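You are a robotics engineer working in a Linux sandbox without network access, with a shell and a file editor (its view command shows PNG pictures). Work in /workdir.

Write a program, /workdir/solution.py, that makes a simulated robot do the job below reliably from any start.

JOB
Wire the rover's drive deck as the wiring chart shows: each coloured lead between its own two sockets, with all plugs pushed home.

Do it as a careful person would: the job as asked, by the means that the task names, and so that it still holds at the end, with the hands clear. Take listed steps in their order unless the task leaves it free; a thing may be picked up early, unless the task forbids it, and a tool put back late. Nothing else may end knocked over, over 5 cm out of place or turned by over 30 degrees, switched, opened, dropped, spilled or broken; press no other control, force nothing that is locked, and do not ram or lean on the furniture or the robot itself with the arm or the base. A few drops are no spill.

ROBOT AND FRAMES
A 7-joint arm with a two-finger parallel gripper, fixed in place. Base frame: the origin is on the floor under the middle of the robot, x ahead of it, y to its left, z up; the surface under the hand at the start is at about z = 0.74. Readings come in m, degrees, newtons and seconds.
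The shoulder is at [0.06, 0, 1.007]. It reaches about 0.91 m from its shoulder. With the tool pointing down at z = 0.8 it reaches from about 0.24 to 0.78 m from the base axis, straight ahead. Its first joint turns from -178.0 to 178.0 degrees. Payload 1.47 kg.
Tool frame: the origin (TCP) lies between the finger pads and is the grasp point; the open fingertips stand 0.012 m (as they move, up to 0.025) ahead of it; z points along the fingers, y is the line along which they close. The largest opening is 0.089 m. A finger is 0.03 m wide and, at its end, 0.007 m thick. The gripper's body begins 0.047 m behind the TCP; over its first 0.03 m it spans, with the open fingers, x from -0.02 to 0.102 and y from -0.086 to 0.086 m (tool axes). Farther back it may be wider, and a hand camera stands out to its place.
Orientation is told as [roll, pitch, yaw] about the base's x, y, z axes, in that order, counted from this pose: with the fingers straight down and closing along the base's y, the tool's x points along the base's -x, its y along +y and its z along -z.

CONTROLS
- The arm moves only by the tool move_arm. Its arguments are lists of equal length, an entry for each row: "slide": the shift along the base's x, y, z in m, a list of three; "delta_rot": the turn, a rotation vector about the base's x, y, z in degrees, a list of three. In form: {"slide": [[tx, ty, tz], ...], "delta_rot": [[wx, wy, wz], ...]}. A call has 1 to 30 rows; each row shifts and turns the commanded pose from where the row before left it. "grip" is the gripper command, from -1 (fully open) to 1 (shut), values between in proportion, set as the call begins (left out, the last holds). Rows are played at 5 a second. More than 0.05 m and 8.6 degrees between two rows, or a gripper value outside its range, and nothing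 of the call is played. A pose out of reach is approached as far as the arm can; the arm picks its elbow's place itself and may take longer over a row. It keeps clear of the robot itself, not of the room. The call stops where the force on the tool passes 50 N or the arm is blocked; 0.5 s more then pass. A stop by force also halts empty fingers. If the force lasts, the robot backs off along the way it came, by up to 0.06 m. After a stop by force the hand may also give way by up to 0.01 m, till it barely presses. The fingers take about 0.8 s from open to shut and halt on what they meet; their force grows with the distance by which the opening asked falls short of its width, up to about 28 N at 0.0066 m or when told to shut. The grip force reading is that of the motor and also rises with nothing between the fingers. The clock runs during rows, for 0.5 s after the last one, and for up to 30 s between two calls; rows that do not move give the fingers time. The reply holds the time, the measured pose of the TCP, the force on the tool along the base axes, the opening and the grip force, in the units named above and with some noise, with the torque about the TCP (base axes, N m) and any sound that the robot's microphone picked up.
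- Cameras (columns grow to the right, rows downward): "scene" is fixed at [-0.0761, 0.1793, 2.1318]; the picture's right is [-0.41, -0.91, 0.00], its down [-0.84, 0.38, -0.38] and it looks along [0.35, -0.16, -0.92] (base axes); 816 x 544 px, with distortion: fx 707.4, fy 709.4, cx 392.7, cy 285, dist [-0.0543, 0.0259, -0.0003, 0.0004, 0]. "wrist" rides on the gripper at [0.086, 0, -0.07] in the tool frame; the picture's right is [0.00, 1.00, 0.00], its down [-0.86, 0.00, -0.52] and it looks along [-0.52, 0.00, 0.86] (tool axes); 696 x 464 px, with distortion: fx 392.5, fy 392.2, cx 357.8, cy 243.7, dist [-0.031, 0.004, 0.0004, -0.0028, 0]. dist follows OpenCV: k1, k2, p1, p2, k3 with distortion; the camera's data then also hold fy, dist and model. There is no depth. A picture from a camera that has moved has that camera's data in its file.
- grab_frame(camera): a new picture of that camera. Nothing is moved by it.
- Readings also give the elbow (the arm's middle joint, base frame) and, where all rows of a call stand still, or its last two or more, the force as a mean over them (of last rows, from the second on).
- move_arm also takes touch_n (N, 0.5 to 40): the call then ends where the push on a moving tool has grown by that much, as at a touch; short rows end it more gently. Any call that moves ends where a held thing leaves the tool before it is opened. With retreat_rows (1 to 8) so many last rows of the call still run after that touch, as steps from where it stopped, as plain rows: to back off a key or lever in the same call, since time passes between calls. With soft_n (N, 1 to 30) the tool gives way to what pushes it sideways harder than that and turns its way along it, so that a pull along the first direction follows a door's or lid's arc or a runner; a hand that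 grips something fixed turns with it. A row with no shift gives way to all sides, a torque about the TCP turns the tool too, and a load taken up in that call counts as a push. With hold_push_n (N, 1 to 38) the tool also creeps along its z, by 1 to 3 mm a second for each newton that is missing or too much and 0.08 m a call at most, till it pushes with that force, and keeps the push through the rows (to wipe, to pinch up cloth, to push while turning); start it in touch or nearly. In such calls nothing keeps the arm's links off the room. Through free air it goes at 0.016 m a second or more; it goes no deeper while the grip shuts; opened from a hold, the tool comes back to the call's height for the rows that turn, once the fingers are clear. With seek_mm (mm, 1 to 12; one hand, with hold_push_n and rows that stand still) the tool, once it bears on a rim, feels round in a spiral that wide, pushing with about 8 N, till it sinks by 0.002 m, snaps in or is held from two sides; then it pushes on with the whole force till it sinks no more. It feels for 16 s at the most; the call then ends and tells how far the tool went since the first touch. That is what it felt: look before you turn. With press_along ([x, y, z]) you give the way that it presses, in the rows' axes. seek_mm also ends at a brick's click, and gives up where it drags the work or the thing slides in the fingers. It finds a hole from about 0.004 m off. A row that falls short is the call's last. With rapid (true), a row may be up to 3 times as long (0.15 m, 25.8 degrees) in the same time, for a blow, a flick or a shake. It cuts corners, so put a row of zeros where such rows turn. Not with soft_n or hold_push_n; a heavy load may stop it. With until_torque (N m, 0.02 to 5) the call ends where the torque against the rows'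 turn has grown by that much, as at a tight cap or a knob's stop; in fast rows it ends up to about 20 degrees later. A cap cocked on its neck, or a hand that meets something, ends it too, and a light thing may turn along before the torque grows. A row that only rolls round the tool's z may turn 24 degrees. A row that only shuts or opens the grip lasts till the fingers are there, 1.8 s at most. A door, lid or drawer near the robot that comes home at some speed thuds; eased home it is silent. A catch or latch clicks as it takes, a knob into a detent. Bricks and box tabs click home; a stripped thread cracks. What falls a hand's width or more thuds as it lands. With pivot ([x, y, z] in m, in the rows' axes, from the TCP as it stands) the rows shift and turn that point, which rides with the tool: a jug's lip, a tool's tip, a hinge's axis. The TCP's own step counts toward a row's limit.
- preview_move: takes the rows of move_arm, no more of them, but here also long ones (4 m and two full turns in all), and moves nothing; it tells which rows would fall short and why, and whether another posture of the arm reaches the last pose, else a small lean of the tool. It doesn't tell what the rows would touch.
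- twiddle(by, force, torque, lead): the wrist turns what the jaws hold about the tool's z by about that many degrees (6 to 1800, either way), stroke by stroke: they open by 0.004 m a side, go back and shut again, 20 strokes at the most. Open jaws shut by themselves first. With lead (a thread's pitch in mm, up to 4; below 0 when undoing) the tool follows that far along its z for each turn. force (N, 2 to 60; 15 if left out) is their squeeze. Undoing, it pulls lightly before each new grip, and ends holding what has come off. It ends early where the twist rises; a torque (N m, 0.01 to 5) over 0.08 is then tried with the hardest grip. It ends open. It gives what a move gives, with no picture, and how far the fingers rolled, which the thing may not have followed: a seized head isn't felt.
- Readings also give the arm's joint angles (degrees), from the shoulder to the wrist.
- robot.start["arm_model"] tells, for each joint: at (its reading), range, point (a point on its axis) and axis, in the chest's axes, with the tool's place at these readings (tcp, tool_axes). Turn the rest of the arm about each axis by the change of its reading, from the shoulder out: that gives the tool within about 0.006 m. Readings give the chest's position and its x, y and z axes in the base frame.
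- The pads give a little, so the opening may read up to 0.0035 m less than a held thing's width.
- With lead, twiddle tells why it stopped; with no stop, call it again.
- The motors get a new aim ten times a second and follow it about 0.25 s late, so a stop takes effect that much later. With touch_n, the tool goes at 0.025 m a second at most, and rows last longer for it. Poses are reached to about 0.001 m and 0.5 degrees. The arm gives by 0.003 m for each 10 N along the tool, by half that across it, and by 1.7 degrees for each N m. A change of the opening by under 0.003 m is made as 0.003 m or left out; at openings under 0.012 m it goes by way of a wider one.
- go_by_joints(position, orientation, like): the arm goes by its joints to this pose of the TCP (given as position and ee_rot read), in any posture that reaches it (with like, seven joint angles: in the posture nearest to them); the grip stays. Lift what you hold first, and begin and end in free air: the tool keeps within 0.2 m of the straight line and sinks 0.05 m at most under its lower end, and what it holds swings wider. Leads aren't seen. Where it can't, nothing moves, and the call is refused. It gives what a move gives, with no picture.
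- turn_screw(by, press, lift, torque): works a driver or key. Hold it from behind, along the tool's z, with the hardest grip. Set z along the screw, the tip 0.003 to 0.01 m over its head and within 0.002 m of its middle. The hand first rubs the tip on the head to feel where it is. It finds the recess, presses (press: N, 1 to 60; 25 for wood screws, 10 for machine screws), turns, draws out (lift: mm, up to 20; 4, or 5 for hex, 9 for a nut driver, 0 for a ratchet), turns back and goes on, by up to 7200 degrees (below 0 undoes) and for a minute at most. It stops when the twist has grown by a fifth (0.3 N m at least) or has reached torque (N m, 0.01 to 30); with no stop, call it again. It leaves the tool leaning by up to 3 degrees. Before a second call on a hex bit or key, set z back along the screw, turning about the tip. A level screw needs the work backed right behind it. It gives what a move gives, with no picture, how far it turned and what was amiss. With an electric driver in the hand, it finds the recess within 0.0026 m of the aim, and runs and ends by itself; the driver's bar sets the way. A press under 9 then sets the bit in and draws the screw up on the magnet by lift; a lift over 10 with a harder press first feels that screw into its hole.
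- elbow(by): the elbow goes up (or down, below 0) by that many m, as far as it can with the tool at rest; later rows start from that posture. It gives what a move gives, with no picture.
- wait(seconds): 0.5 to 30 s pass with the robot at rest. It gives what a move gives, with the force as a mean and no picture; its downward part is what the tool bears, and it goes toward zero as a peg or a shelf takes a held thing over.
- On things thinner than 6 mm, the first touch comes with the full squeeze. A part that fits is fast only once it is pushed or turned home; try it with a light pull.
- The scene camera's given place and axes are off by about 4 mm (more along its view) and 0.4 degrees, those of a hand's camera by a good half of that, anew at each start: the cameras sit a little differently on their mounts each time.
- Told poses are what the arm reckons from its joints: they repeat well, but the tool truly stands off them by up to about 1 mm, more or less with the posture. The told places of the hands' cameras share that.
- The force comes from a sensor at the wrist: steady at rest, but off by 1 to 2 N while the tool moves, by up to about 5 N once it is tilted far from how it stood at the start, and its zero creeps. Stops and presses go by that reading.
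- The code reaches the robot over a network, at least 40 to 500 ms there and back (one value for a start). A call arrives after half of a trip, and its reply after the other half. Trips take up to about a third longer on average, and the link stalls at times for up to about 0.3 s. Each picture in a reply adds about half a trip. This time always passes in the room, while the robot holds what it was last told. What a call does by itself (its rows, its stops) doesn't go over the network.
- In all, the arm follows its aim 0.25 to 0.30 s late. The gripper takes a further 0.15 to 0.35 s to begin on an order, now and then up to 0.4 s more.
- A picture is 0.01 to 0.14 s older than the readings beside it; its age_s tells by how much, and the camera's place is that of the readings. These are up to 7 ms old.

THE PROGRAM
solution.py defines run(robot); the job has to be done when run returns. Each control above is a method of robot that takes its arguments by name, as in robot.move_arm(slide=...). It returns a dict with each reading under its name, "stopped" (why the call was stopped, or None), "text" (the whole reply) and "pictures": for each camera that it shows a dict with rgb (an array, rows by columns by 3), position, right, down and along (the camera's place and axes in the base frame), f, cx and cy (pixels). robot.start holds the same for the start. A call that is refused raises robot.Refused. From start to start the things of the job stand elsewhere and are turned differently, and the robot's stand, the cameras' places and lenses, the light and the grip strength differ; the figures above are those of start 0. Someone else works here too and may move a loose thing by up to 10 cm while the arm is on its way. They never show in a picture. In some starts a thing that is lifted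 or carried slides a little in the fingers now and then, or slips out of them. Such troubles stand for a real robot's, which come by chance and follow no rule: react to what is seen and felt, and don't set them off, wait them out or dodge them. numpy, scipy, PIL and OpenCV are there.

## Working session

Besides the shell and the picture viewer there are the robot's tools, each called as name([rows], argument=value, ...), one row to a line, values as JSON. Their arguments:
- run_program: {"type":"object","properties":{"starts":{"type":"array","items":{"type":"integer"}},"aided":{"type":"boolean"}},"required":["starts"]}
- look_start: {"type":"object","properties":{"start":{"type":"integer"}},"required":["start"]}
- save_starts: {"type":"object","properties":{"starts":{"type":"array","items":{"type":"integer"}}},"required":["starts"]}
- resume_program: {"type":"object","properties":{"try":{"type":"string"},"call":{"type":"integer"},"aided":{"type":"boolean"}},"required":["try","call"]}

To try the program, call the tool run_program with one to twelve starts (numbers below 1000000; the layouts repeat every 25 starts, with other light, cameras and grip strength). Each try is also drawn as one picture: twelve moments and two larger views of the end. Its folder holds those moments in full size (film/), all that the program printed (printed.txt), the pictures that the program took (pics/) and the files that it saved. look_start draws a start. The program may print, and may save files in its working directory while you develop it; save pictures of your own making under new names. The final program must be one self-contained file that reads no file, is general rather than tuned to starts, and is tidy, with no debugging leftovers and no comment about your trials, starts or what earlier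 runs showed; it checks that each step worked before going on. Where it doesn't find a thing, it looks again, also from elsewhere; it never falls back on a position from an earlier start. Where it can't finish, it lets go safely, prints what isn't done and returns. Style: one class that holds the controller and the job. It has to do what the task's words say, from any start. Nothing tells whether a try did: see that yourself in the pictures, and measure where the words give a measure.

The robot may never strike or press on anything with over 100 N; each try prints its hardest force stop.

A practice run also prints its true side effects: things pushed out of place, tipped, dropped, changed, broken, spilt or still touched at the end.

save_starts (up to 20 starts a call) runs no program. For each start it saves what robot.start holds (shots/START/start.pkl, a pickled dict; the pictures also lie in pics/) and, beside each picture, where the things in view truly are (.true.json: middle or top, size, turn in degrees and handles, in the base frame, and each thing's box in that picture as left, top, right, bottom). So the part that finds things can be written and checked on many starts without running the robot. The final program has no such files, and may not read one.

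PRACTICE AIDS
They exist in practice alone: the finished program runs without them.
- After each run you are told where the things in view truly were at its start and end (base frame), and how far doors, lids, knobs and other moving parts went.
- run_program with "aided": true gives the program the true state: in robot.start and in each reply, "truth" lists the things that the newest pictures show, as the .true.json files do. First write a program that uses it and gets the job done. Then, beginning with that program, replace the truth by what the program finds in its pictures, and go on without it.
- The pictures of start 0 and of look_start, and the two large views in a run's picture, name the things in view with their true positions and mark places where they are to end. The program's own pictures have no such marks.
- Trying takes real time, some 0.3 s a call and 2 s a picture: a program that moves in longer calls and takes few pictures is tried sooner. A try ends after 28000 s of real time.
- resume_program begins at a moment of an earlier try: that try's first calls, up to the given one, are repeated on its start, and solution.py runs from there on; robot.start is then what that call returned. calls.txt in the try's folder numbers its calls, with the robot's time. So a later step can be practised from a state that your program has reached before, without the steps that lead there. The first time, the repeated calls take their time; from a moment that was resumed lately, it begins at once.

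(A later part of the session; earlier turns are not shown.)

View /workdir/v/m.png

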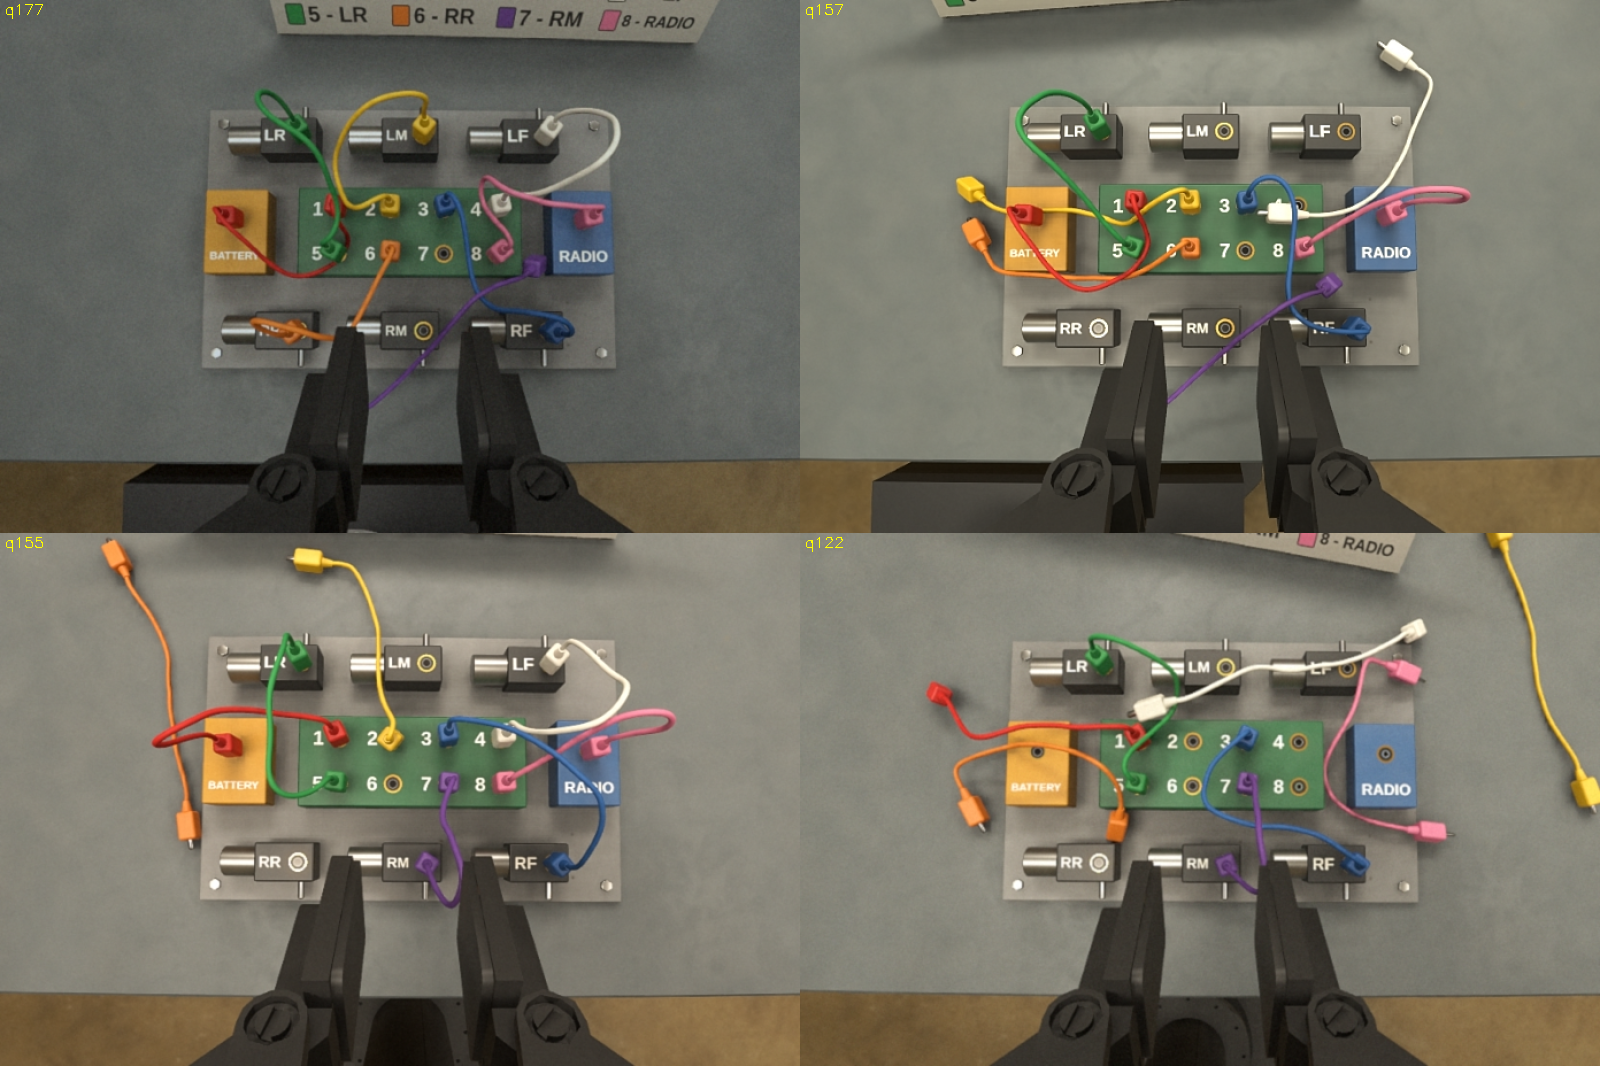

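```bash
cd /workdir && ls && cat build.sh && cat src/a_geo.py && cat src/c_arm.py
```

```text
__pycache__
build.sh
cal.pkl
crop.py
dev.py
dev2.py
dev3.py
devtail.py
geo.py
lib.py
lib2.py
m1.py
mont.py
pics
runs
shots
show.py
solution.py
src
start0
sumup.py
t_cal.py
t_chart0.py
t_col.py
t_hand.py
t_loc.py
t_see.py
t_warm.py
v
#!/bin/bash
# build.sh [main file]: with a main file builds the development version, without it the final one
cd /workdir
if [ -n "$1" ]; then cat src/[a-d]_*.py devtail.py $1 > solution.py; else cat src/[a-e]_*.py > solution.py; fi
python3 -m py_compile solution.py && wc -l solution.py
"""Wires the rover's drive deck after the chart that stands behind it.

The hand camera finds the deck, reads the chart and finds each plug. A plug is taken off the table with
the hand leaning back, set with its pin into the mouth of its socket, swivelled upright between the eased
fingers and pushed in until it snaps. All leads go into the hub first, their free ends fanned out beside
the deck; then the free ends go into their sockets.
"""
import itertools
from types import SimpleNamespace

import cv2
import numpy as np
from scipy.optimize import least_squares, linear_sum_assignment, minimize
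from scipy.spatial.transform import Rotation

UP = np.array([0.0, 0.0, 1.0])
STILL = np.zeros(3)

# The deck, about the middle of the hub's top: x towards the chart, y towards the battery.
HUB = {'1': (.020, .0645), '2': (.020, .0175), '3': (.020, -.0295), '4': (.020, -.0765),
       '5': (-.020, .0645), '6': (-.020, .0175), '7': (-.020, -.0295), '8': (-.020, -.0765)}
MOTORS = {'LR': (.088, .0985), 'LM': (.088, -.0115), 'LF': (.088, -.1215),
          'RR': (-.088, .0985), 'RM': (-.088, -.0115), 'RF': (-.088, -.1215)}
OUTER = {'BATTERY': (.010, .1555), 'RADIO': (.010, -.1545), **MOTORS}
SOCKETS = {**HUB, **OUTER}
DECK_HEIGHT = .0325
PLATE = (.118, .185, .004)
# Its blocks: x from and to, y from and to, and the lead colours that a block may be taken for.
BLOCKS = [(-.039, .039, -.099, .099, ('green',)), (-.038, .038, .127, .183, ('orange', 'yellow')),
          (-.038, .038, -.183, -.127, ('blue',))]
BLOCKS += [(x - .016, x + .016, y - .014, y + .068, ()) for x, y in MOTORS.values()]

# The chart: half its width, its length up the slope, its lean, its stand's depth, and how it draws the deck.
CHART = SimpleNamespace(half=.21, length=.30, lean=30.0, foot=.16, middle=.1675, squeeze=.84)

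# The leads: hue from and to, and the usual saturation, with the table taken as neutral.
COLOURS = {'red': (-7, 13, .66), 'orange': (15, 38, .66), 'yellow': (40, 72, .62), 'green': (100, 165, .48),
           'blue': (200, 242, .52), 'purple': (252, 305, .47), 'pink': (315, 352, .40), 'white': None}

# A plug, about the middle of its body and along its pin.
PINS = {colour: (.0275, .0015) if colour == 'pink' else (.024, .0025) for colour in COLOURS}  # its tip, its radius
BODY = np.array([np.multiply(side, np.array([.0095, .0055, .0055]) + .0025 * np.array(way) / np.linalg.norm(way))
                 for side in itertools.product((-1, 1), repeat=3)
                 for way in itertools.product((0, 1), repeat=3) if any(way)])
SLEEVE, STUB = (np.array([(x, r * np.cos(a), r * np.sin(a)) for x, r in ends for a in np.arange(8) * np.pi / 4])
                for ends in (((-.011, .0045), (-.022, .0031)), ((-.020, .0021), (-.029, .0021))))

BLEED = .6  # pixels by which a colour spreads past its edge

# The hand, in the tool frame.
LENS = np.array([.086, 0.0, -.070])
LENS_TILT = 31.0
FINGERTIP = .0245
HEEL = -.015
SHOULDER = np.array([.06, 0.0, 1.007])
# Balls that take up the fingers, then the rest of the hand and the wrist with a margin: x, y, z, radius.
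FINGER_BALLS = np.array([(x, side * y, z, r) for side in (-1, 1) for y, z, r in ((.016, .0205, .004), (.021, 0, .008))
                         for x in (-.015 + r, 0, .015 - r)])
HAND_BALLS = np.array([(x, side * y, z, r) for side in (-1, 1) for x, y, z, r in
                       ((0, .035, -.03, .022), (0, .04, -.06, .026), (.045, .015, -.068, .022),
                        (.086, .012, -.068, .022), (.086, .035, -.068, .022))]
                      + [(0, 0, z, .053) for z in (-.11, -.15, -.19, -.23, -.26)])
WRIST = SimpleNamespace(behind=.247, aside=.076, radius=.065)
OPEN, AJAR, EASED, SHUT = -1.0, .42, .71, 1.0
LEVER = (.0285, .010)  # where a plug swivels in eased fingers: behind its tip, and towards the camera
PROUD = .015  # how far the middle of a seated plug's body stands over its socket
HOVER = .045


def turn(vector):
    """The matrix of a rotation vector in degrees."""
    return Rotation.from_rotvec(vector, degrees=True).as_matrix()


def wrap(angle):
    return (angle + 180) % 360 - 180


def heading(angle):
    return np.array([np.cos(np.radians(angle)), np.sin(np.radians(angle)), 0.0])


def bearing(vector):
    return np.degrees(np.arctan2(vector[1], vector[0]))


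def unit(vector):
    return vector / (np.linalg.norm(vector, axis=-1, keepdims=True) + 1e-12)


def ramp(value, low, high):
    return np.clip((value - low) / (high - low), 0, 1)


def tool_axes(yaw, tilt):
    """The tool frame with the camera's side towards yaw and the fingers swung that way by tilt."""
    return turn([0, 0, yaw]) @ turn([0, -tilt, 0]) @ np.diag([1.0, -1.0, -1.0])


def tool_angles(axes):
    """The yaw and tilt of a tool frame."""
    return np.degrees([np.arctan2(axes[0, 1], -axes[1, 1]), np.arctan2(axes[2, 0], -axes[2, 2])])


def in_tool(angle):
    """The way that lies by an angle from the tool's z towards its x."""
    return np.array([np.sin(np.radians(angle)), 0.0, np.cos(np.radians(angle))])


def raised(pose, height):
    return (pose[0] + height * UP, *pose[1:])


def pivot_of(hold):
    """The point, in the tool frame, about which a held plug swivels."""
    return hold.tip - LEVER[0] * in_tool(hold.angle) + LEVER[1] * in_tool(hold.angle + 90)


def travel_for(lean):
    """How far the fingers have to move on to bring a leaning plug upright on its tip."""
    return LEVER[0] * np.sin(np.radians(lean)) + LEVER[1] * (1 - np.cos(np.radians(lean)))


def swivelled(hold, by):
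    """A hold (the tip in the tool frame, the pin's angle from the tool's z) after the plug has swivelled."""
    pivot = pivot_of(hold)
    return SimpleNamespace(**{**vars(hold), 'tip': pivot + turn([0, -by, 0]) @ (hold.tip - pivot), 'angle': hold.angle - by})


def box_distance(points, low, high):
    beyond = np.maximum(np.subtract(low, points), np.subtract(points, high))
    return np.linalg.norm(np.maximum(beyond, 0), axis=-1) + np.minimum(beyond.max(-1), 0)


def segment_distance(points, start, end):
    """The level distance of points from a line between two places."""
    offset, line = (points - start)[..., :2], (end - start)[:2]
    return np.linalg.norm(offset - np.clip(offset @ line / (line @ line), 0, 1)[..., None] * line, axis=-1)


def plug_axes(plug):
    """A plug's frame; a plug is x, y, z of its body, the pin's bearing, its dip and its roll."""
    return Rotation.from_euler('ZYX', plug[3:6].T, degrees=True).as_matrix()


def corners(*spans):
    return np.array(list(itertools.product(*spans)))


def remounted(shot, mount):
    """The shot with its camera shifted (mm) and turned (degrees) in its own axes."""
    return SimpleNamespace(**{**vars(shot), 'place': shot.place + shot.axes @ mount[:3] / 1000,
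                              'axes': shot.axes @ turn(mount[3:])})


def project(shot, points):
    """Pixels of points; those far outside the view land far outside the picture."""
    local = (np.asarray(points) - shot.place) @ shot.axes
    depth = np.maximum(local[..., 2], 1e-3)
    x, y = np.clip(local[..., 0] / depth, -1.6, 1.6), np.clip(local[..., 1] / depth, -1.6, 1.6)
    k1, k2, p1, p2, k3 = shot.dist
    r = x * x + y * y
    gain = 1 + r * (k1 + r * (k2 + r * k3))
    lens = shot.lens
    return np.stack([lens[0, 0] * (x * gain + 2 * p1 * x * y + p2 * (r + 2 * x * x)) + lens[0, 2],
                     lens[1, 1] * (y * gain + 2 * p2 * x * y + p1 * (r + 2 * y * y)) + lens[1, 2]], -1)


def rays(shot, pixels):
    pixels = np.asarray(pixels, float)
    flat = cv2.undistortPoints(pixels.reshape(-1, 1, 2), shot.lens, shot.dist).reshape(pixels.shape)
    return unit(np.concatenate([flat, np.ones(flat.shape[:-1] + (1,))], -1) @ shot.axes.T)


def on_level(shot, pixels, z):
    way = rays(shot, pixels)
    return shot.place + way * ((z - shot.place[2]) / np.minimum(way[..., 2], -1e-3))[..., None]


def sample(shot, image, points, outside=0):
    """The values of an image of this shot at a two-dimensional array of points in the room."""
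    at = project(shot, points).astype(np.float32)
    return cv2.remap(image, at[..., 0], at[..., 1], cv2.INTER_LINEAR, borderValue=(outside,) * 3)


def level_grid(centre, half_x, half_y, step):
    x, y = np.meshgrid(np.arange(-half_x, half_x + step / 2, step), np.arange(-half_y, half_y + step / 2, step),
                       indexing='ij')
    return np.stack([x, y, 0 * x], -1) + centre


def ring_centre(shot, guess, reach):
    """The middle of the most round pattern within reach of a guessed socket, and how marked it is."""
    step, rim = .0004, .0095
    grid = level_grid(guess, reach + rim, reach + rim, step)
    if sample(shot, shot.clear, grid).min() < .99:
        return None, 0.0
    patch = np.sqrt(sample(shot, shot.rgb, grid))
    n = int(round(rim / step))
    radius = np.hypot(*np.mgrid[-n:n + 1, -n:n + 1])
    means = []
    for r in np.arange(4, n, 1.5):
        band = np.maximum(0, 1 - np.abs(radius - r) / 1.5).astype(np.float32)
        means.append(cv2.filter2D(patch, -1, band / band.sum())[n:-n, n:-n])
    score = (np.diff(means, axis=0) ** 2).sum((0, 3))
    i, j = np.unravel_index(score.argmax(), score.shape)
    if not (0 < i < score.shape[0] - 1 and 0 < j < score.shape[1] - 1):
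        return None, 0.0
    shift = [(a - c) / (2 * (a - 2 * b + c)) for a, b, c in (score[i - 1:i + 2, j], score[i, j - 1:j + 2])]
    return grid[i + n, j + n] + step * np.array(shift + [0]), float(score[i, j])


class Trouble(Exception):
    """A step did not work; what it was."""


class Wiring:
    """The controller and the job. A pose is the place of the TCP, its yaw and its tilt."""

    def __init__(self, robot):
        self.robot = robot
        self.snaps = 0
        self.note(robot.start)
        self.mount = np.zeros(6)
        self.white = None
        self.deck, self.skew = np.array([.46, -.05, .74 + DECK_HEIGHT]), 0.0
        self.found_deck = False
        self.chart = None
        self.plan = {}
        self.seated = {}
        self.expected = {}
        self.views = {}
        self.held = None

    # Moving

    def note(self, reply):
        self.state = reply
        self.tcp = np.array(reply['position'])
        self.axes = Rotation.from_euler('xyz', reply['ee_rot'], degrees=True).as_matrix() @ tool_axes(180, 0)
        self.force = np.array(reply['force'])
        self.snaps += any(line.startswith('heard') and 'snap' in line for line in reply['text'].splitlines())

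    @property
    def pose(self):
        return (self.tcp, *tool_angles(self.axes))

    def play(self, slides, turns=None, **options):
        """Plays rows, and tells whether they ran to their end."""
        slides = np.array(slides, float)
        turns = 0 * slides if turns is None else np.array(turns, float)
        for first in range(0, len(slides), 30):
            self.note(self.robot.move_arm(slide=slides[first:first + 30].tolist(),
                                          delta_rot=turns[first:first + 30].tolist(), **options))
            if self.state['stopped']:
                return False
        return True

    def grip(self, command):
        self.play([STILL], grip=command)

    def path(self, goals, step=.045, angle=8.0):
        """Close poses from here through the goals; the yaw goes the way round that the last joint allows."""
        place, yaw, tilt = self.pose
        wound = bearing(place - SHOULDER) - self.state['joint angles'][6]
        poses = [np.array([*place, wound + wrap(yaw - wound), tilt])]
        for place, yaw, tilt in goals:
            ahead = bearing(place - SHOULDER)
            start, change = poses[-1], np.array([*place, ahead + wrap(yaw - ahead), tilt]) - poses[-1]
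            count = int(np.ceil(max(np.linalg.norm(change[:3]) / step, np.hypot(*change[3:]) / angle, 1)))
            poses += [start + change * (i + 1) / count for i in range(count)]
        return [(pose[:3], pose[3], pose[4]) for pose in poses[1:]]

    def rows(self, poses):
        frames = [self.axes] + [tool_axes(yaw, tilt) for _, yaw, tilt in poses]
        turns = [Rotation.from_matrix(new @ old.T).as_rotvec(degrees=True) for old, new in zip(frames, frames[1:])]
        return np.diff([self.tcp] + [pose[0] for pose in poses], axis=0), np.array(turns)

    def in_reach(self, goals):
        slides, turns = self.rows(self.path(goals, step=.3, angle=45))
        try:
            return 'fall short' not in self.robot.preview_move(slide=slides.tolist(), delta_rot=turns.tolist())['text']
        except self.robot.Refused:
            return False

    def fly(self, *goals, step=.045, **options):
        slides, turns = self.rows(self.path(goals, step))
        if not self.play([*slides, STILL], [*turns, STILL], **options):
            raise Trouble('the hand met something on its way')
        if np.linalg.norm(self.tcp - goals[-1][0]) > .012:
            raise Trouble('the hand fell short')

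    def rise(self, height, **options):
        place, yaw, tilt = self.pose
        if place[2] < height - .03:
            self.fly((np.array([*place[:2], height]), yaw, tilt), **options)

    def route(self, goal, *then):
        """A clear way over the deck and its leads to a pose, such that the poses after it are in reach, or None."""
        place, yaw, tilt = self.pose
        for height in self.deck[2] + np.array([.18, .25, .32]):
            goals = [(np.array([*place[:2], max(height, place[2])]), yaw, tilt),
                     (np.array([*goal[0][:2], max(height, goal[0][2])]), *goal[1:]), goal]
            if min(self.clearance(*pose) for pose in self.path(goals, .08, 20)) > 0:
                return goals if self.in_reach(goals + list(then)) else None
        return None

    def unwind(self, pose):
        """Takes the empty hand to a high pose, with the arm in its plain posture."""
        place, yaw, tilt = pose
        self.rise(self.deck[2] + .22)
        ahead = bearing(place - SHOULDER)
        angles = Rotation.from_matrix(tool_axes(yaw, tilt) @ tool_axes(180, 0).T).as_euler('xyz', degrees=True)
        try:
            self.note(self.robot.go_by_joints(position=place.tolist(), orientation=angles.tolist(),
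                                              like=[ahead, 0, 0, 105, 0, 75, wrap(ahead - yaw)]))
        except self.robot.Refused:
            self.fly(pose)

    # The room

    @property
    def table(self):
        return self.deck[2] - DECK_HEIGHT

    def on_deck(self, points):
        return self.deck + np.asarray(points) @ turn([0, 0, self.skew]).T

    def socket(self, name):
        return self.on_deck((*SOCKETS[name], 0))

    def room(self, points, skip=None):
        """How far points are from the deck, the plugs in it and the chart."""
        local = (points - self.deck) @ turn([0, 0, self.skew])
        boxes = [((-PLATE[0], -PLATE[1], -1), (*PLATE[:2], PLATE[2] - DECK_HEIGHT))]
        boxes += [((x0, y0, -1), (x1, y1, 0)) for x0, x1, y0, y1, _ in BLOCKS]
        boxes += [((x - .009, y - .009, 0), (x + .009, y + .009, .042))
                  for x, y in (SOCKETS[name] for name in self.seated if name != skip)]
        low, high = np.array(boxes).transpose(1, 0, 2)
        distance = box_distance(local[:, None], low, high).min(1)
        if self.chart is not None:
            x, y, z = ((points - self.chart[:3]) @ turn([0, 0, self.chart[3]])).T
            lean = np.radians(CHART.lean)
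            beyond = np.array([np.maximum(z * np.sin(lean) - x * np.cos(lean), x - CHART.foot),
                               np.abs(y) - CHART.half, z - CHART.length * np.cos(lean)])
            distance = np.minimum(distance, np.linalg.norm(np.maximum(beyond, 0), axis=0) - .008)
        return distance

    def clearance(self, place, yaw, tilt, skip=None):
        """The least gap between the hand or wrist and the fixed things; the fingers may come to the table."""
        axes = tool_axes(yaw, tilt)
        aside = unit(np.cross(heading(bearing(place - SHOULDER) + 90), axes[:, 2]))
        balls = np.vstack([FINGER_BALLS, HAND_BALLS])
        centres = np.vstack([place + balls[:, :3] @ axes.T, place - WRIST.behind * axes[:, 2] + WRIST.aside * aside])
        radii = np.append(balls[:, 3], WRIST.radius)
        over_table = (centres[:, 2] - radii - self.table)[len(FINGER_BALLS):]
        return min((self.room(centres, skip) - radii).min(), over_table.min())

    # Looking

    def look(self):
        picture = self.robot.grab_frame(camera='wrist')['pictures']['wrist']
        left, _, right = np.linalg.svd(np.transpose([picture[name] for name in ('right', 'down', 'along')]))
        shot = SimpleNamespace(place=np.array(picture['position']), axes=left @ right, maps={},
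                               lens=np.array([[picture['f'], 0, picture['cx']], [0, picture['fy'], picture['cy']], [0, 0, 1.0]]),
                               dist=np.array(picture['dist'], float), rgb=picture['rgb'].astype(np.float32) / 255)
        shot = remounted(shot, self.mount)
        shot.tcp, shot.tool = self.tcp, self.axes
        shot.tone = np.log(cv2.GaussianBlur(shot.rgb, (0, 0), .6) + .06)
        shot.clear = 1 - cover(shot, [self.tcp + solid @ self.axes.T for solid in finger_solids(self.state['opening'])])
        shot.range = (shot.place[2] - self.table) / max(-shot.axes[2, 2], .5)
        if not self.found_deck:
            self.white = table_white(shot)
        develop(shot, self.white)
        self.mask_mimics(shot)
        return shot

    def mask_mimics(self, shot):
        """Marks, for each colour, the known things that could be taken for a loose plug of it."""
        chart = []
        if self.chart is not None:
            face = chart_points(self.chart, *corners((-CHART.half - .006, CHART.half + .006), (0, CHART.length + .005)).T)
            chart = [np.vstack([face, face[::2] + CHART.foot * heading(self.chart[3])])]
        shot.mimics = {}
        for colour in COLOURS:
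            blocks = [self.on_deck(corners((x0 - .002, x1 + .002), (y0 - .002, y1 + .002), (-.028, .001)))
                      for x0, x1, y0, y1, like in BLOCKS if colour in like or colour == 'white']
            plugs = [self.socket(name) + corners((-.013, .013), (-.013, .013), (0, .04))
                     for name, own in self.seated.items() if own == colour]
            shot.mimics[colour] = cover(shot, chart + blocks + plugs)

    def viewpoint(self, target, distance, yaw, tilt, above=6):
        """The pose that shows a target from a distance, some degrees above the middle of the picture."""
        lens = target - distance * tool_axes(yaw, tilt + above) @ in_tool(-LENS_TILT)
        return lens - tool_axes(yaw, tilt) @ LENS, yaw, tilt

    def find_deck(self):
        """Finds the green hub from high up."""
        for x, y in ((.42, -.04), (.36, .12), (.36, -.2), (.5, -.04)):
            self.unwind((np.array([x, y, self.table + .34]), 0, 28))
            shot = self.look()
            grid = level_grid(np.array([x + .04, y, self.deck[2]]), .2, .3, .002)
            score = cv2.blur(sample(shot, likeness(shot, 'green'), grid), (99, 39), borderType=cv2.BORDER_CONSTANT)
            if score.max() > .4:
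                self.deck, self.found_deck = grid[np.unravel_index(score.argmax(), score.shape)], True
                return shot
        raise Trouble('the deck was not found')

    def read_chart(self):
        for across, distance in ((0, .46), (.08, .42), (-.08, .42), (0, .52)):
            self.fly(self.viewpoint(self.deck + (.24, across, .09), distance, 0, 50, above=8))
            shot = self.look()
            pose, match = find_chart(shot, np.array([self.deck[0] + .19, self.deck[1], self.table]))
            if match > .35:
                self.chart = pose
                inner, outer = read_dots(shot, pose, HUB), read_dots(shot, pose, OUTER)
                if inner and outer:
                    self.plan = {colour: (inner[colour], outer[colour]) for colour in COLOURS}
                    return
        raise Trouble('the chart could not be read')

    def gauge_deck(self):
        """Finds the deck's exact pose and how the camera sits on its mount, from the sockets seen from all round."""
        sightings = []
        for distance, yaw, tilt in ((.30, 50, 40), (.28, 100, 5), (.26, 0, 25), (.28, -100, 5), (.30, -50, 40)):
            self.fly(self.viewpoint(self.deck, distance, yaw, tilt))
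            shot = self.look()
            rings = [(place, ring_centre(shot, self.socket(name), .008)[0]) for name, place in SOCKETS.items()]
            rings = [((*place, 0), project(shot, ring)) for place, ring in rings if ring is not None]
            if rings:
                sightings.append((shot, *map(np.array, zip(*rings))))

        def misfit(trial):
            errors = [project(remounted(shot, trial[4:]), self.deck + trial[:3] / 1000 + places @ turn([0, 0, trial[3]]).T)
                      - pixels for shot, places, pixels in sightings]
            return np.concatenate([np.vstack(errors).ravel(), trial[4:7] / 10, trial[7:]])

        fit = least_squares(misfit, np.zeros(10), loss='cauchy', f_scale=.5) if sightings else None
        if fit is None or (np.abs(fit.fun) < 1).sum() < 50:
            raise Trouble('the sockets were not found')
        self.deck, self.skew, self.mount = self.deck + fit.x[:3] / 1000, fit.x[3], fit.x[4:]
        self.chart[2] = self.table
```

```bash
cd /workdir && cat src/d_job.py
```

```text
    def overview(self, side):
        """Looks over the table on the left (1) or right (-1) of the deck, and notes where it is bare."""
        self.unwind(self.viewpoint(self.deck + (.04, side * .33, -.03), .52, side * 90, 18, above=13))
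        shot = self.look()
        plain = (shot.tint < .2) * (np.abs(shot.value / shot.ground - 1) < .3)
        self.views[side] = shot, plain.astype(np.float32)
        return shot

    def bare(self, points):
        """How much of a two-dimensional array of points on the table was bare when last seen."""
        shot, plain = self.views[1 if points[..., 1].mean() > self.deck[1] else -1]
        return sample(shot, plain * shot.clear, points).mean()

    def anchor(self, colour):
        """The socket in which a lead has one end, or None."""
        return next((name for name, own in self.seated.items() if own == colour), None)

    def plugs_in(self, shot, colour):
        """The loose plugs of a lead that a picture shows."""
        anchor = self.anchor(colour)
        centre, reach = (self.socket(anchor), .29) if anchor else (on_level(shot, (shot.lens[0, 2], 180), self.table), .34)
        fits = [locate_plug([shot], colour, lump, self.table) for lump in lumps(shot, colour, centre, reach, self.table)]
        fits = sorted((fit for fit in fits if fit[1] > (.3 if anchor else .55)), key=lambda fit: -fit[1])
        return [plug for plug, _ in fits[:1 if anchor else 2]]

    def find_plugs(self, colour):
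        """The loose plugs of a lead, and the picture that shows them."""
        first = self.expected.get(colour, 1)
        for side in (first, -first):
            shot = self.overview(side)
            plugs = self.plugs_in(shot, colour)
            if plugs:
                self.expected[colour] = side
                return plugs, shot
        for yaw in (first * 50, -first * 50, first * 130, -first * 130):
            self.unwind(self.viewpoint(self.deck + .14 * heading(yaw), .4, yaw, 25, above=10))
            shot = self.look()
            plugs = self.plugs_in(shot, colour)
            if plugs:
                return plugs, shot
        raise Trouble('no loose plug was found')

    # Taking a plug

    def grasp(self, colour, plug, angle):
        """How to take a plug by the back half of its body, with its pin at an angle to the fingers."""
        pin, anchor = plug_axes(plug)[:, 0], self.anchor(colour)
        yaw = bearing(plug[:3] - self.socket(anchor)) if anchor and pin[2] < -.8 else bearing(pin)
        tilt = np.degrees(np.arctan2(pin @ heading(yaw), -pin[2])) - angle
        axes = tool_axes(yaw, tilt)
        for below in np.arange(.007, .001, -.0005):
            middle = np.array([HEEL + below / np.cos(np.radians(angle)), 0, FINGERTIP]) + .001 * in_tool(angle)
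            place = plug[:3] - axes @ middle
            if (place + axes @ (HEEL, 0, FINGERTIP))[2] > self.table + .0008:
                break
        return SimpleNamespace(pose=(place, yaw, tilt), angle=angle, plug=plug, back=-axes @ in_tool(-38),
                               before=(place - .07 * axes @ in_tool(-38), yaw, tilt))

    def best_grasp(self, colour, plug):
        """The grasp that there is room for which leaves least to swivel, or None."""
        for angle in (30, 34, 24, 18, 44, 50, 56, 62, 68):
            grasp = self.grasp(colour, plug, angle)
            if -25 < grasp.pose[2] < 61 and self.clearance(*grasp.pose) > 0 and self.route(grasp.before, grasp.pose):
                return grasp
        return None

    def crowding(self, shot, colour, plug):
        """How much of the room that the fingers need beside a plug is taken by other leads."""
        places = corners(np.arange(-.022, .013, .002), (-.019, -.016, -.013, -.01, .01, .013, .016, .019), (-.005,))
        points = (plug[:3] + places @ turn([0, 0, plug[3]]).T)[None]
        return np.max([sample(shot, likeness(shot, other), points) for other in COLOURS if other != colour], axis=0).mean()

    def relocate(self, shots, colour, plug):
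        """A plug as the last pictures show it, even if it has moved."""
        best = fit_plug(shots, colour, plug, self.table)
        for views in (shots, shots[-1:]):
            if best[1] < (.8 if views is shots else .4):
                near = sorted(lumps(shots[-1], colour, plug, .13, self.table), key=lambda lump: np.linalg.norm(lump - plug[:3]))
                best = max([best] + [locate_plug(views, colour, lump, self.table) for lump in near[:1 if views is shots else 3]],
                           key=lambda fit: fit[1])
        if best[1] < .35:
            raise Trouble('the plug is not where it was')
        return best[0]

    def close_in(self, colour, plug, shot):
        """Looks at a plug from aside and from over it, and returns its grasp with the hand just before it."""
        grasp = self.best_grasp(colour, plug) or self.grasp(colour, plug, 60)
        place, yaw, tilt = grasp.pose
        sides = [(place + .14 * UP + side * .12 * heading(yaw + 90), yaw, np.clip(tilt, 25, 42)) for side in (-1, 1)]
        for side in sorted(sides, key=lambda side: -np.linalg.norm(side[0] - self.deck)):
            goals = self.route(side)
            if goals:
                self.fly(*goals, grip=AJAR)
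                shot, earlier = self.look(), shot
                plug = self.relocate([earlier, shot], colour, plug)
                break
        for _ in range(4):
            grasp = self.best_grasp(colour, plug)
            if grasp is None:
                raise Trouble('the plug is out of reach')
            place, yaw, tilt = self.pose
            off, turned = np.linalg.norm(grasp.before[0] - place), max(abs(wrap(grasp.pose[1] - yaw)), abs(grasp.pose[2] - tilt))
            if off < .015 and turned < 15:
                return grasp
            self.fly(*([grasp.before] if off < .17 and turned < 35 else self.route(grasp.before)), grip=AJAR)
            plug = self.relocate([shot, self.look()], colour, plug)
        raise Trouble('the plug does not keep still')

    def take(self, colour):
        plugs, shot = self.find_plugs(colour)

        def cost(plug):
            grasp = self.best_grasp(colour, plug)
            return 200 * self.crowding(shot, colour, plug) + (grasp.angle if grasp else 200)

        grasp = self.close_in(colour, min(plugs, key=cost) if len(plugs) > 1 else plugs[0], shot)
        place, yaw, tilt = grasp.pose
        self.fly((place + .03 * grasp.back, yaw, tilt), (place + .012 * grasp.back, yaw, tilt), grasp.pose, step=.025)
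        self.grip(SHUT)
        if not .0135 < self.state['opening'] < .0178:
            self.grip(AJAR)
            self.fly(grasp.before)
            raise Trouble('the fingers did not close on the plug')
        middle = (grasp.plug[:3] - self.tcp) @ self.axes * (1, 0, 1)
        self.held = SimpleNamespace(colour=colour, tip=middle + PINS[colour][0] * in_tool(grasp.angle), angle=grasp.angle)
        self.fly(raised(grasp.pose, .04))
        self.see_held(self.look())

    def see_held(self, shot):
        found, marked, _ = fit_hold(shot, self.held, (.003, .0005, 1))
        if marked < 3.5:
            raise Trouble('the plug is not seen in the fingers')
        self.held = found

    # Setting it in

    def carrying(self, point, yaw, tilt, hold=None):
        """The pose that has the tip of the held plug at a point."""
        return point - tool_axes(yaw, tilt) @ (hold or self.held).tip, yaw, tilt

    def arches(self):
        """The ends of the leads that are done."""
        return [[self.socket(name) for name in ends] for ends in self.plan.values() if all(name in self.seated for name in ends)]

    def entries(self, name, cord):
        """The hand's yaws and tilts for a socket, best first, with the cord to leave it towards a bearing."""
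        mouth, options = self.socket(name), []
        seat = mouth - (PINS[self.held.colour][0] - PROUD) * UP
        now = self.path([self.pose])[0][1]
        for yaw in bearing(mouth - SHOULDER) + np.arange(-150, 151, 15):
            hand = mouth + np.outer((.04, .08, .11, .14), heading(yaw))
            cost = ((wrap(yaw + 180 - cord) / 22) ** 2 + abs(yaw - now) / 40
                    + sum(3 * ramp(segment_distance(hand, *ends), .05, .02).sum() for ends in self.arches()))
            for lean in (0, 14, 19, 24, 29, 34, 40, 46):
                tilt = lean - self.held.angle
                poses = self.carrying(mouth, yaw, tilt), self.carrying(seat, yaw, tilt, swivelled(self.held, lean))
                if tilt > -36 and min(self.clearance(*pose) for pose in poses) > 0:
                    options.append((cost + lean + 8 * (lean > 0), yaw, tilt))
                    break
        return [option[1:] for option in sorted(options)]

    def lay_way(self, name, partner):
        """The bearing from a socket in which its lead's other end is best left on the table."""
        mouth = self.socket(name)

        def cost(angle):
            way = heading(angle)
            end = (mouth + .22 * way) * (1, 1, 0) + self.table * UP
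            line = mouth + np.arange(.03, .19, .01)[:, None] * way + .035 * UP
            return (60 * (1 - self.bare(level_grid(end, .045, .045, .005)))
                    + 2000 * max(0, .05 - self.room(end[None] + .02 * UP)[0]) + 1000 * max(0, .025 - self.room(line).min())
                    + sum(4 * ramp(segment_distance(line, *ends), .03, .01).sum() for ends in self.arches())
                    + 2000 * max(0, self.deck[0] - .15 - end[0])
                    + abs(wrap(angle - bearing(self.socket(partner) - mouth))) / 8)

        return min(range(-170, 180, 5), key=cost)

    def passable(self, goals):
        """Whether the hand can go through some poses without meeting anything fixed."""
        return min(self.clearance(*pose) for pose in self.path(goals, .06, 15)) > 0 and self.in_reach(goals)

    def bring_first(self, name, way):
        """Lifts the whole lead and trails it to a socket, so that its other end is left lying on the table."""
        mouth, out = self.socket(name), heading(way)
        crossing = (mouth[1] + .2 * out[1] - self.deck[1]) * (self.tcp[1] - self.deck[1]) < 0
        height = self.table + (.40 if crossing else .30)
        place, yaw, tilt = self.pose
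        self.fly((np.array([*(place - .08 * heading(yaw))[:2], height]), yaw, min(tilt, 10)))
        for yaw, tilt in self.entries(name, way)[:10]:
            for lay in ((way + 180, 45), (way + 180, 25), (yaw, 25), (yaw, 0)):
                start = mouth + .22 * out
                goals = [self.carrying(np.array([*start[:2], height - .02]), lay[0], 0),
                         self.carrying(start + .17 * UP, *lay), self.carrying(mouth + .06 * out + .12 * UP, *lay),
                         self.carrying(mouth + .02 * out + .07 * UP, *lay), self.carrying(mouth + HOVER * UP, yaw, tilt)]
                if (abs(wrap(lay[0] - bearing(start - SHOULDER))) < 160 and abs(wrap(lay[0] - bearing(mouth - SHOULDER))) < 160
                        and self.passable(goals + [self.carrying(mouth, yaw, tilt)])):
                    return self.fly(*goals)
        raise Trouble('the socket is out of reach')

    def bring_second(self, name, anchor):
        """Carries a plug whose other end is plugged in to its socket, keeping the cord slack."""
        mouth, anchor = self.socket(name), self.socket(anchor)
        place, yaw, tilt = self.pose
        out = (place + self.axes @ self.held.tip - anchor) * (1, 1, 0)
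        lift = self.carrying(anchor + min(.17, np.linalg.norm(out)) * unit(out) + .12 * UP, yaw, min(tilt, 10))
        for yaw, tilt in self.entries(name, bearing(anchor - mouth))[:12]:
            goals = [lift, self.carrying(mouth + .12 * UP, yaw, tilt), self.carrying(mouth + HOVER * UP, yaw, tilt)]
            if self.passable(goals + [self.carrying(mouth, yaw, tilt)]):
                return self.fly(*goals)
        raise Trouble('the socket is out of reach')

    def sight_socket(self, shot, name):
        """A socket's mouth, moved onto the line of sight in which its ring shows."""
        mouth = self.socket(name)
        ring, _ = ring_centre(shot, mouth, .004)
        if ring is None:
            return mouth
        sight = unit(ring - shot.place)
        seen = shot.place + sight * ((mouth - shot.place) @ sight)
        return seen if np.linalg.norm(seen - mouth) < .0025 else mouth

    def press(self, force, slides, turns=None, **options):
        return self.play(slides, turns, hold_push_n=force, press_along=[0, 0, -1], **options)

    def swivel(self, lean, yaw):
        """With the pin's tip in the mouth, eases the fingers and moves them on till the plug stands upright."""
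        ahead, pivot = heading(yaw), pivot_of(self.held)
        self.press(13, [STILL] * 2 + [.001 * ahead] * 5)
        self.look()
        self.press(13, [STILL] * 5, grip=EASED)
        goal = (self.tcp + self.axes @ pivot) @ ahead + travel_for(lean)
        for _ in range(3):
            left = goal - (self.tcp + self.axes @ pivot) @ ahead
            if left < .0012:
                break
            left += max(-.003, (7 + self.force @ ahead) / 2000)
            count = int(left / .002) + 1
            self.press(13, [ahead * left / count] * count + [STILL] * 2)
        left = goal - (self.tcp + self.axes @ pivot) @ ahead
        self.held = swivelled(self.held, lean - np.degrees(left / LEVER[0]))
        self.look()
        self.press(10, [STILL] * 5, grip=SHUT, soft_n=1)

    def push_home(self, yaw):
        """Pushes harder and harder, then rocks the plug about its tip, until it snaps in."""
        before, rocked = self.snaps, 0
        for force, rock in ((12, 0), (24, 0), (24, 5), (24, -5), (24, 10), (24, -10), (31, 0)):
            if rock != rocked:
                count = abs(rock - rocked) // 2 + 1
                self.press(14, [STILL] * count, [heading(yaw + 90) * (rock - rocked) / count] * count,
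                           pivot=(self.axes @ self.held.tip).tolist())
                rocked = rock
            self.press(force, [STILL] * 6, soft_n=1)
            self.look()
            if self.snaps > before:
                return True
        return False

    def plug_in(self, name):
        """From just over a socket, sets the held plug in and pushes it home."""
        _, yaw, tilt = self.pose
        shot = self.look()
        mouth = self.sight_socket(shot, name)
        self.see_held(shot)
        lean = self.held.angle + tilt
        if lean < 6:
            tilt, lean = -self.held.angle, 0
        short = (.002 - .0025 * np.sin(np.radians(lean))) * (lean > 0)
        landing = self.carrying(mouth + .004 * UP - short * heading(yaw), yaw, tilt)
        self.fly(raised(landing, .008), landing, step=.02)
        before = self.snaps
        if lean:
            self.swivel(lean, yaw)
        if self.snaps == before and not self.push_home(yaw):
            self.press(2, [STILL] * 4, soft_n=1)
            self.fly(raised(self.pose, HOVER))
            raise Trouble('the plug did not go home')
        self.seated[name] = self.held.colour
        self.press(2, [STILL] * 4, soft_n=1)
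        self.let_go()

    def let_go(self):
        self.grip(AJAR)
        self.held = None
        self.rise(self.deck[2] + .2)

    # The job

    def wire_end(self, colour):
        """Plugs in one more end of a lead."""
        first, second = self.plan[colour]
        self.take(colour)
        if first in self.seated:
            self.bring_second(second, first)
            self.plug_in(second)
        else:
            way = self.lay_way(first, second)
            self.bring_first(first, way)
            self.plug_in(first)
            self.expected[colour] = 1 if self.socket(first)[1] + .2 * heading(way)[1] > self.deck[1] else -1

    def order(self):
        """The leads from the middle of the hub outwards, but none before one whose socket it would cover."""
        order = []
        for colour in sorted(self.plan, key=lambda colour: abs(HUB[self.plan[colour][0]][1])):
            ends = [self.socket(name) for name in self.plan[colour]]
            order += [other for other, names in self.plan.items() if other != colour and
                      min(segment_distance(self.socket(name), *ends) for name in names) < .018] + [colour]
        return list(dict.fromkeys(order))

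    def survey(self):
        self.find_deck()
        self.read_chart()
        self.gauge_deck()
        for side in (-1, 1):
            shot = self.overview(side)
            for colour in COLOURS:
                if colour not in self.expected and self.plugs_in(shot, colour):
                    self.expected[colour] = side
```

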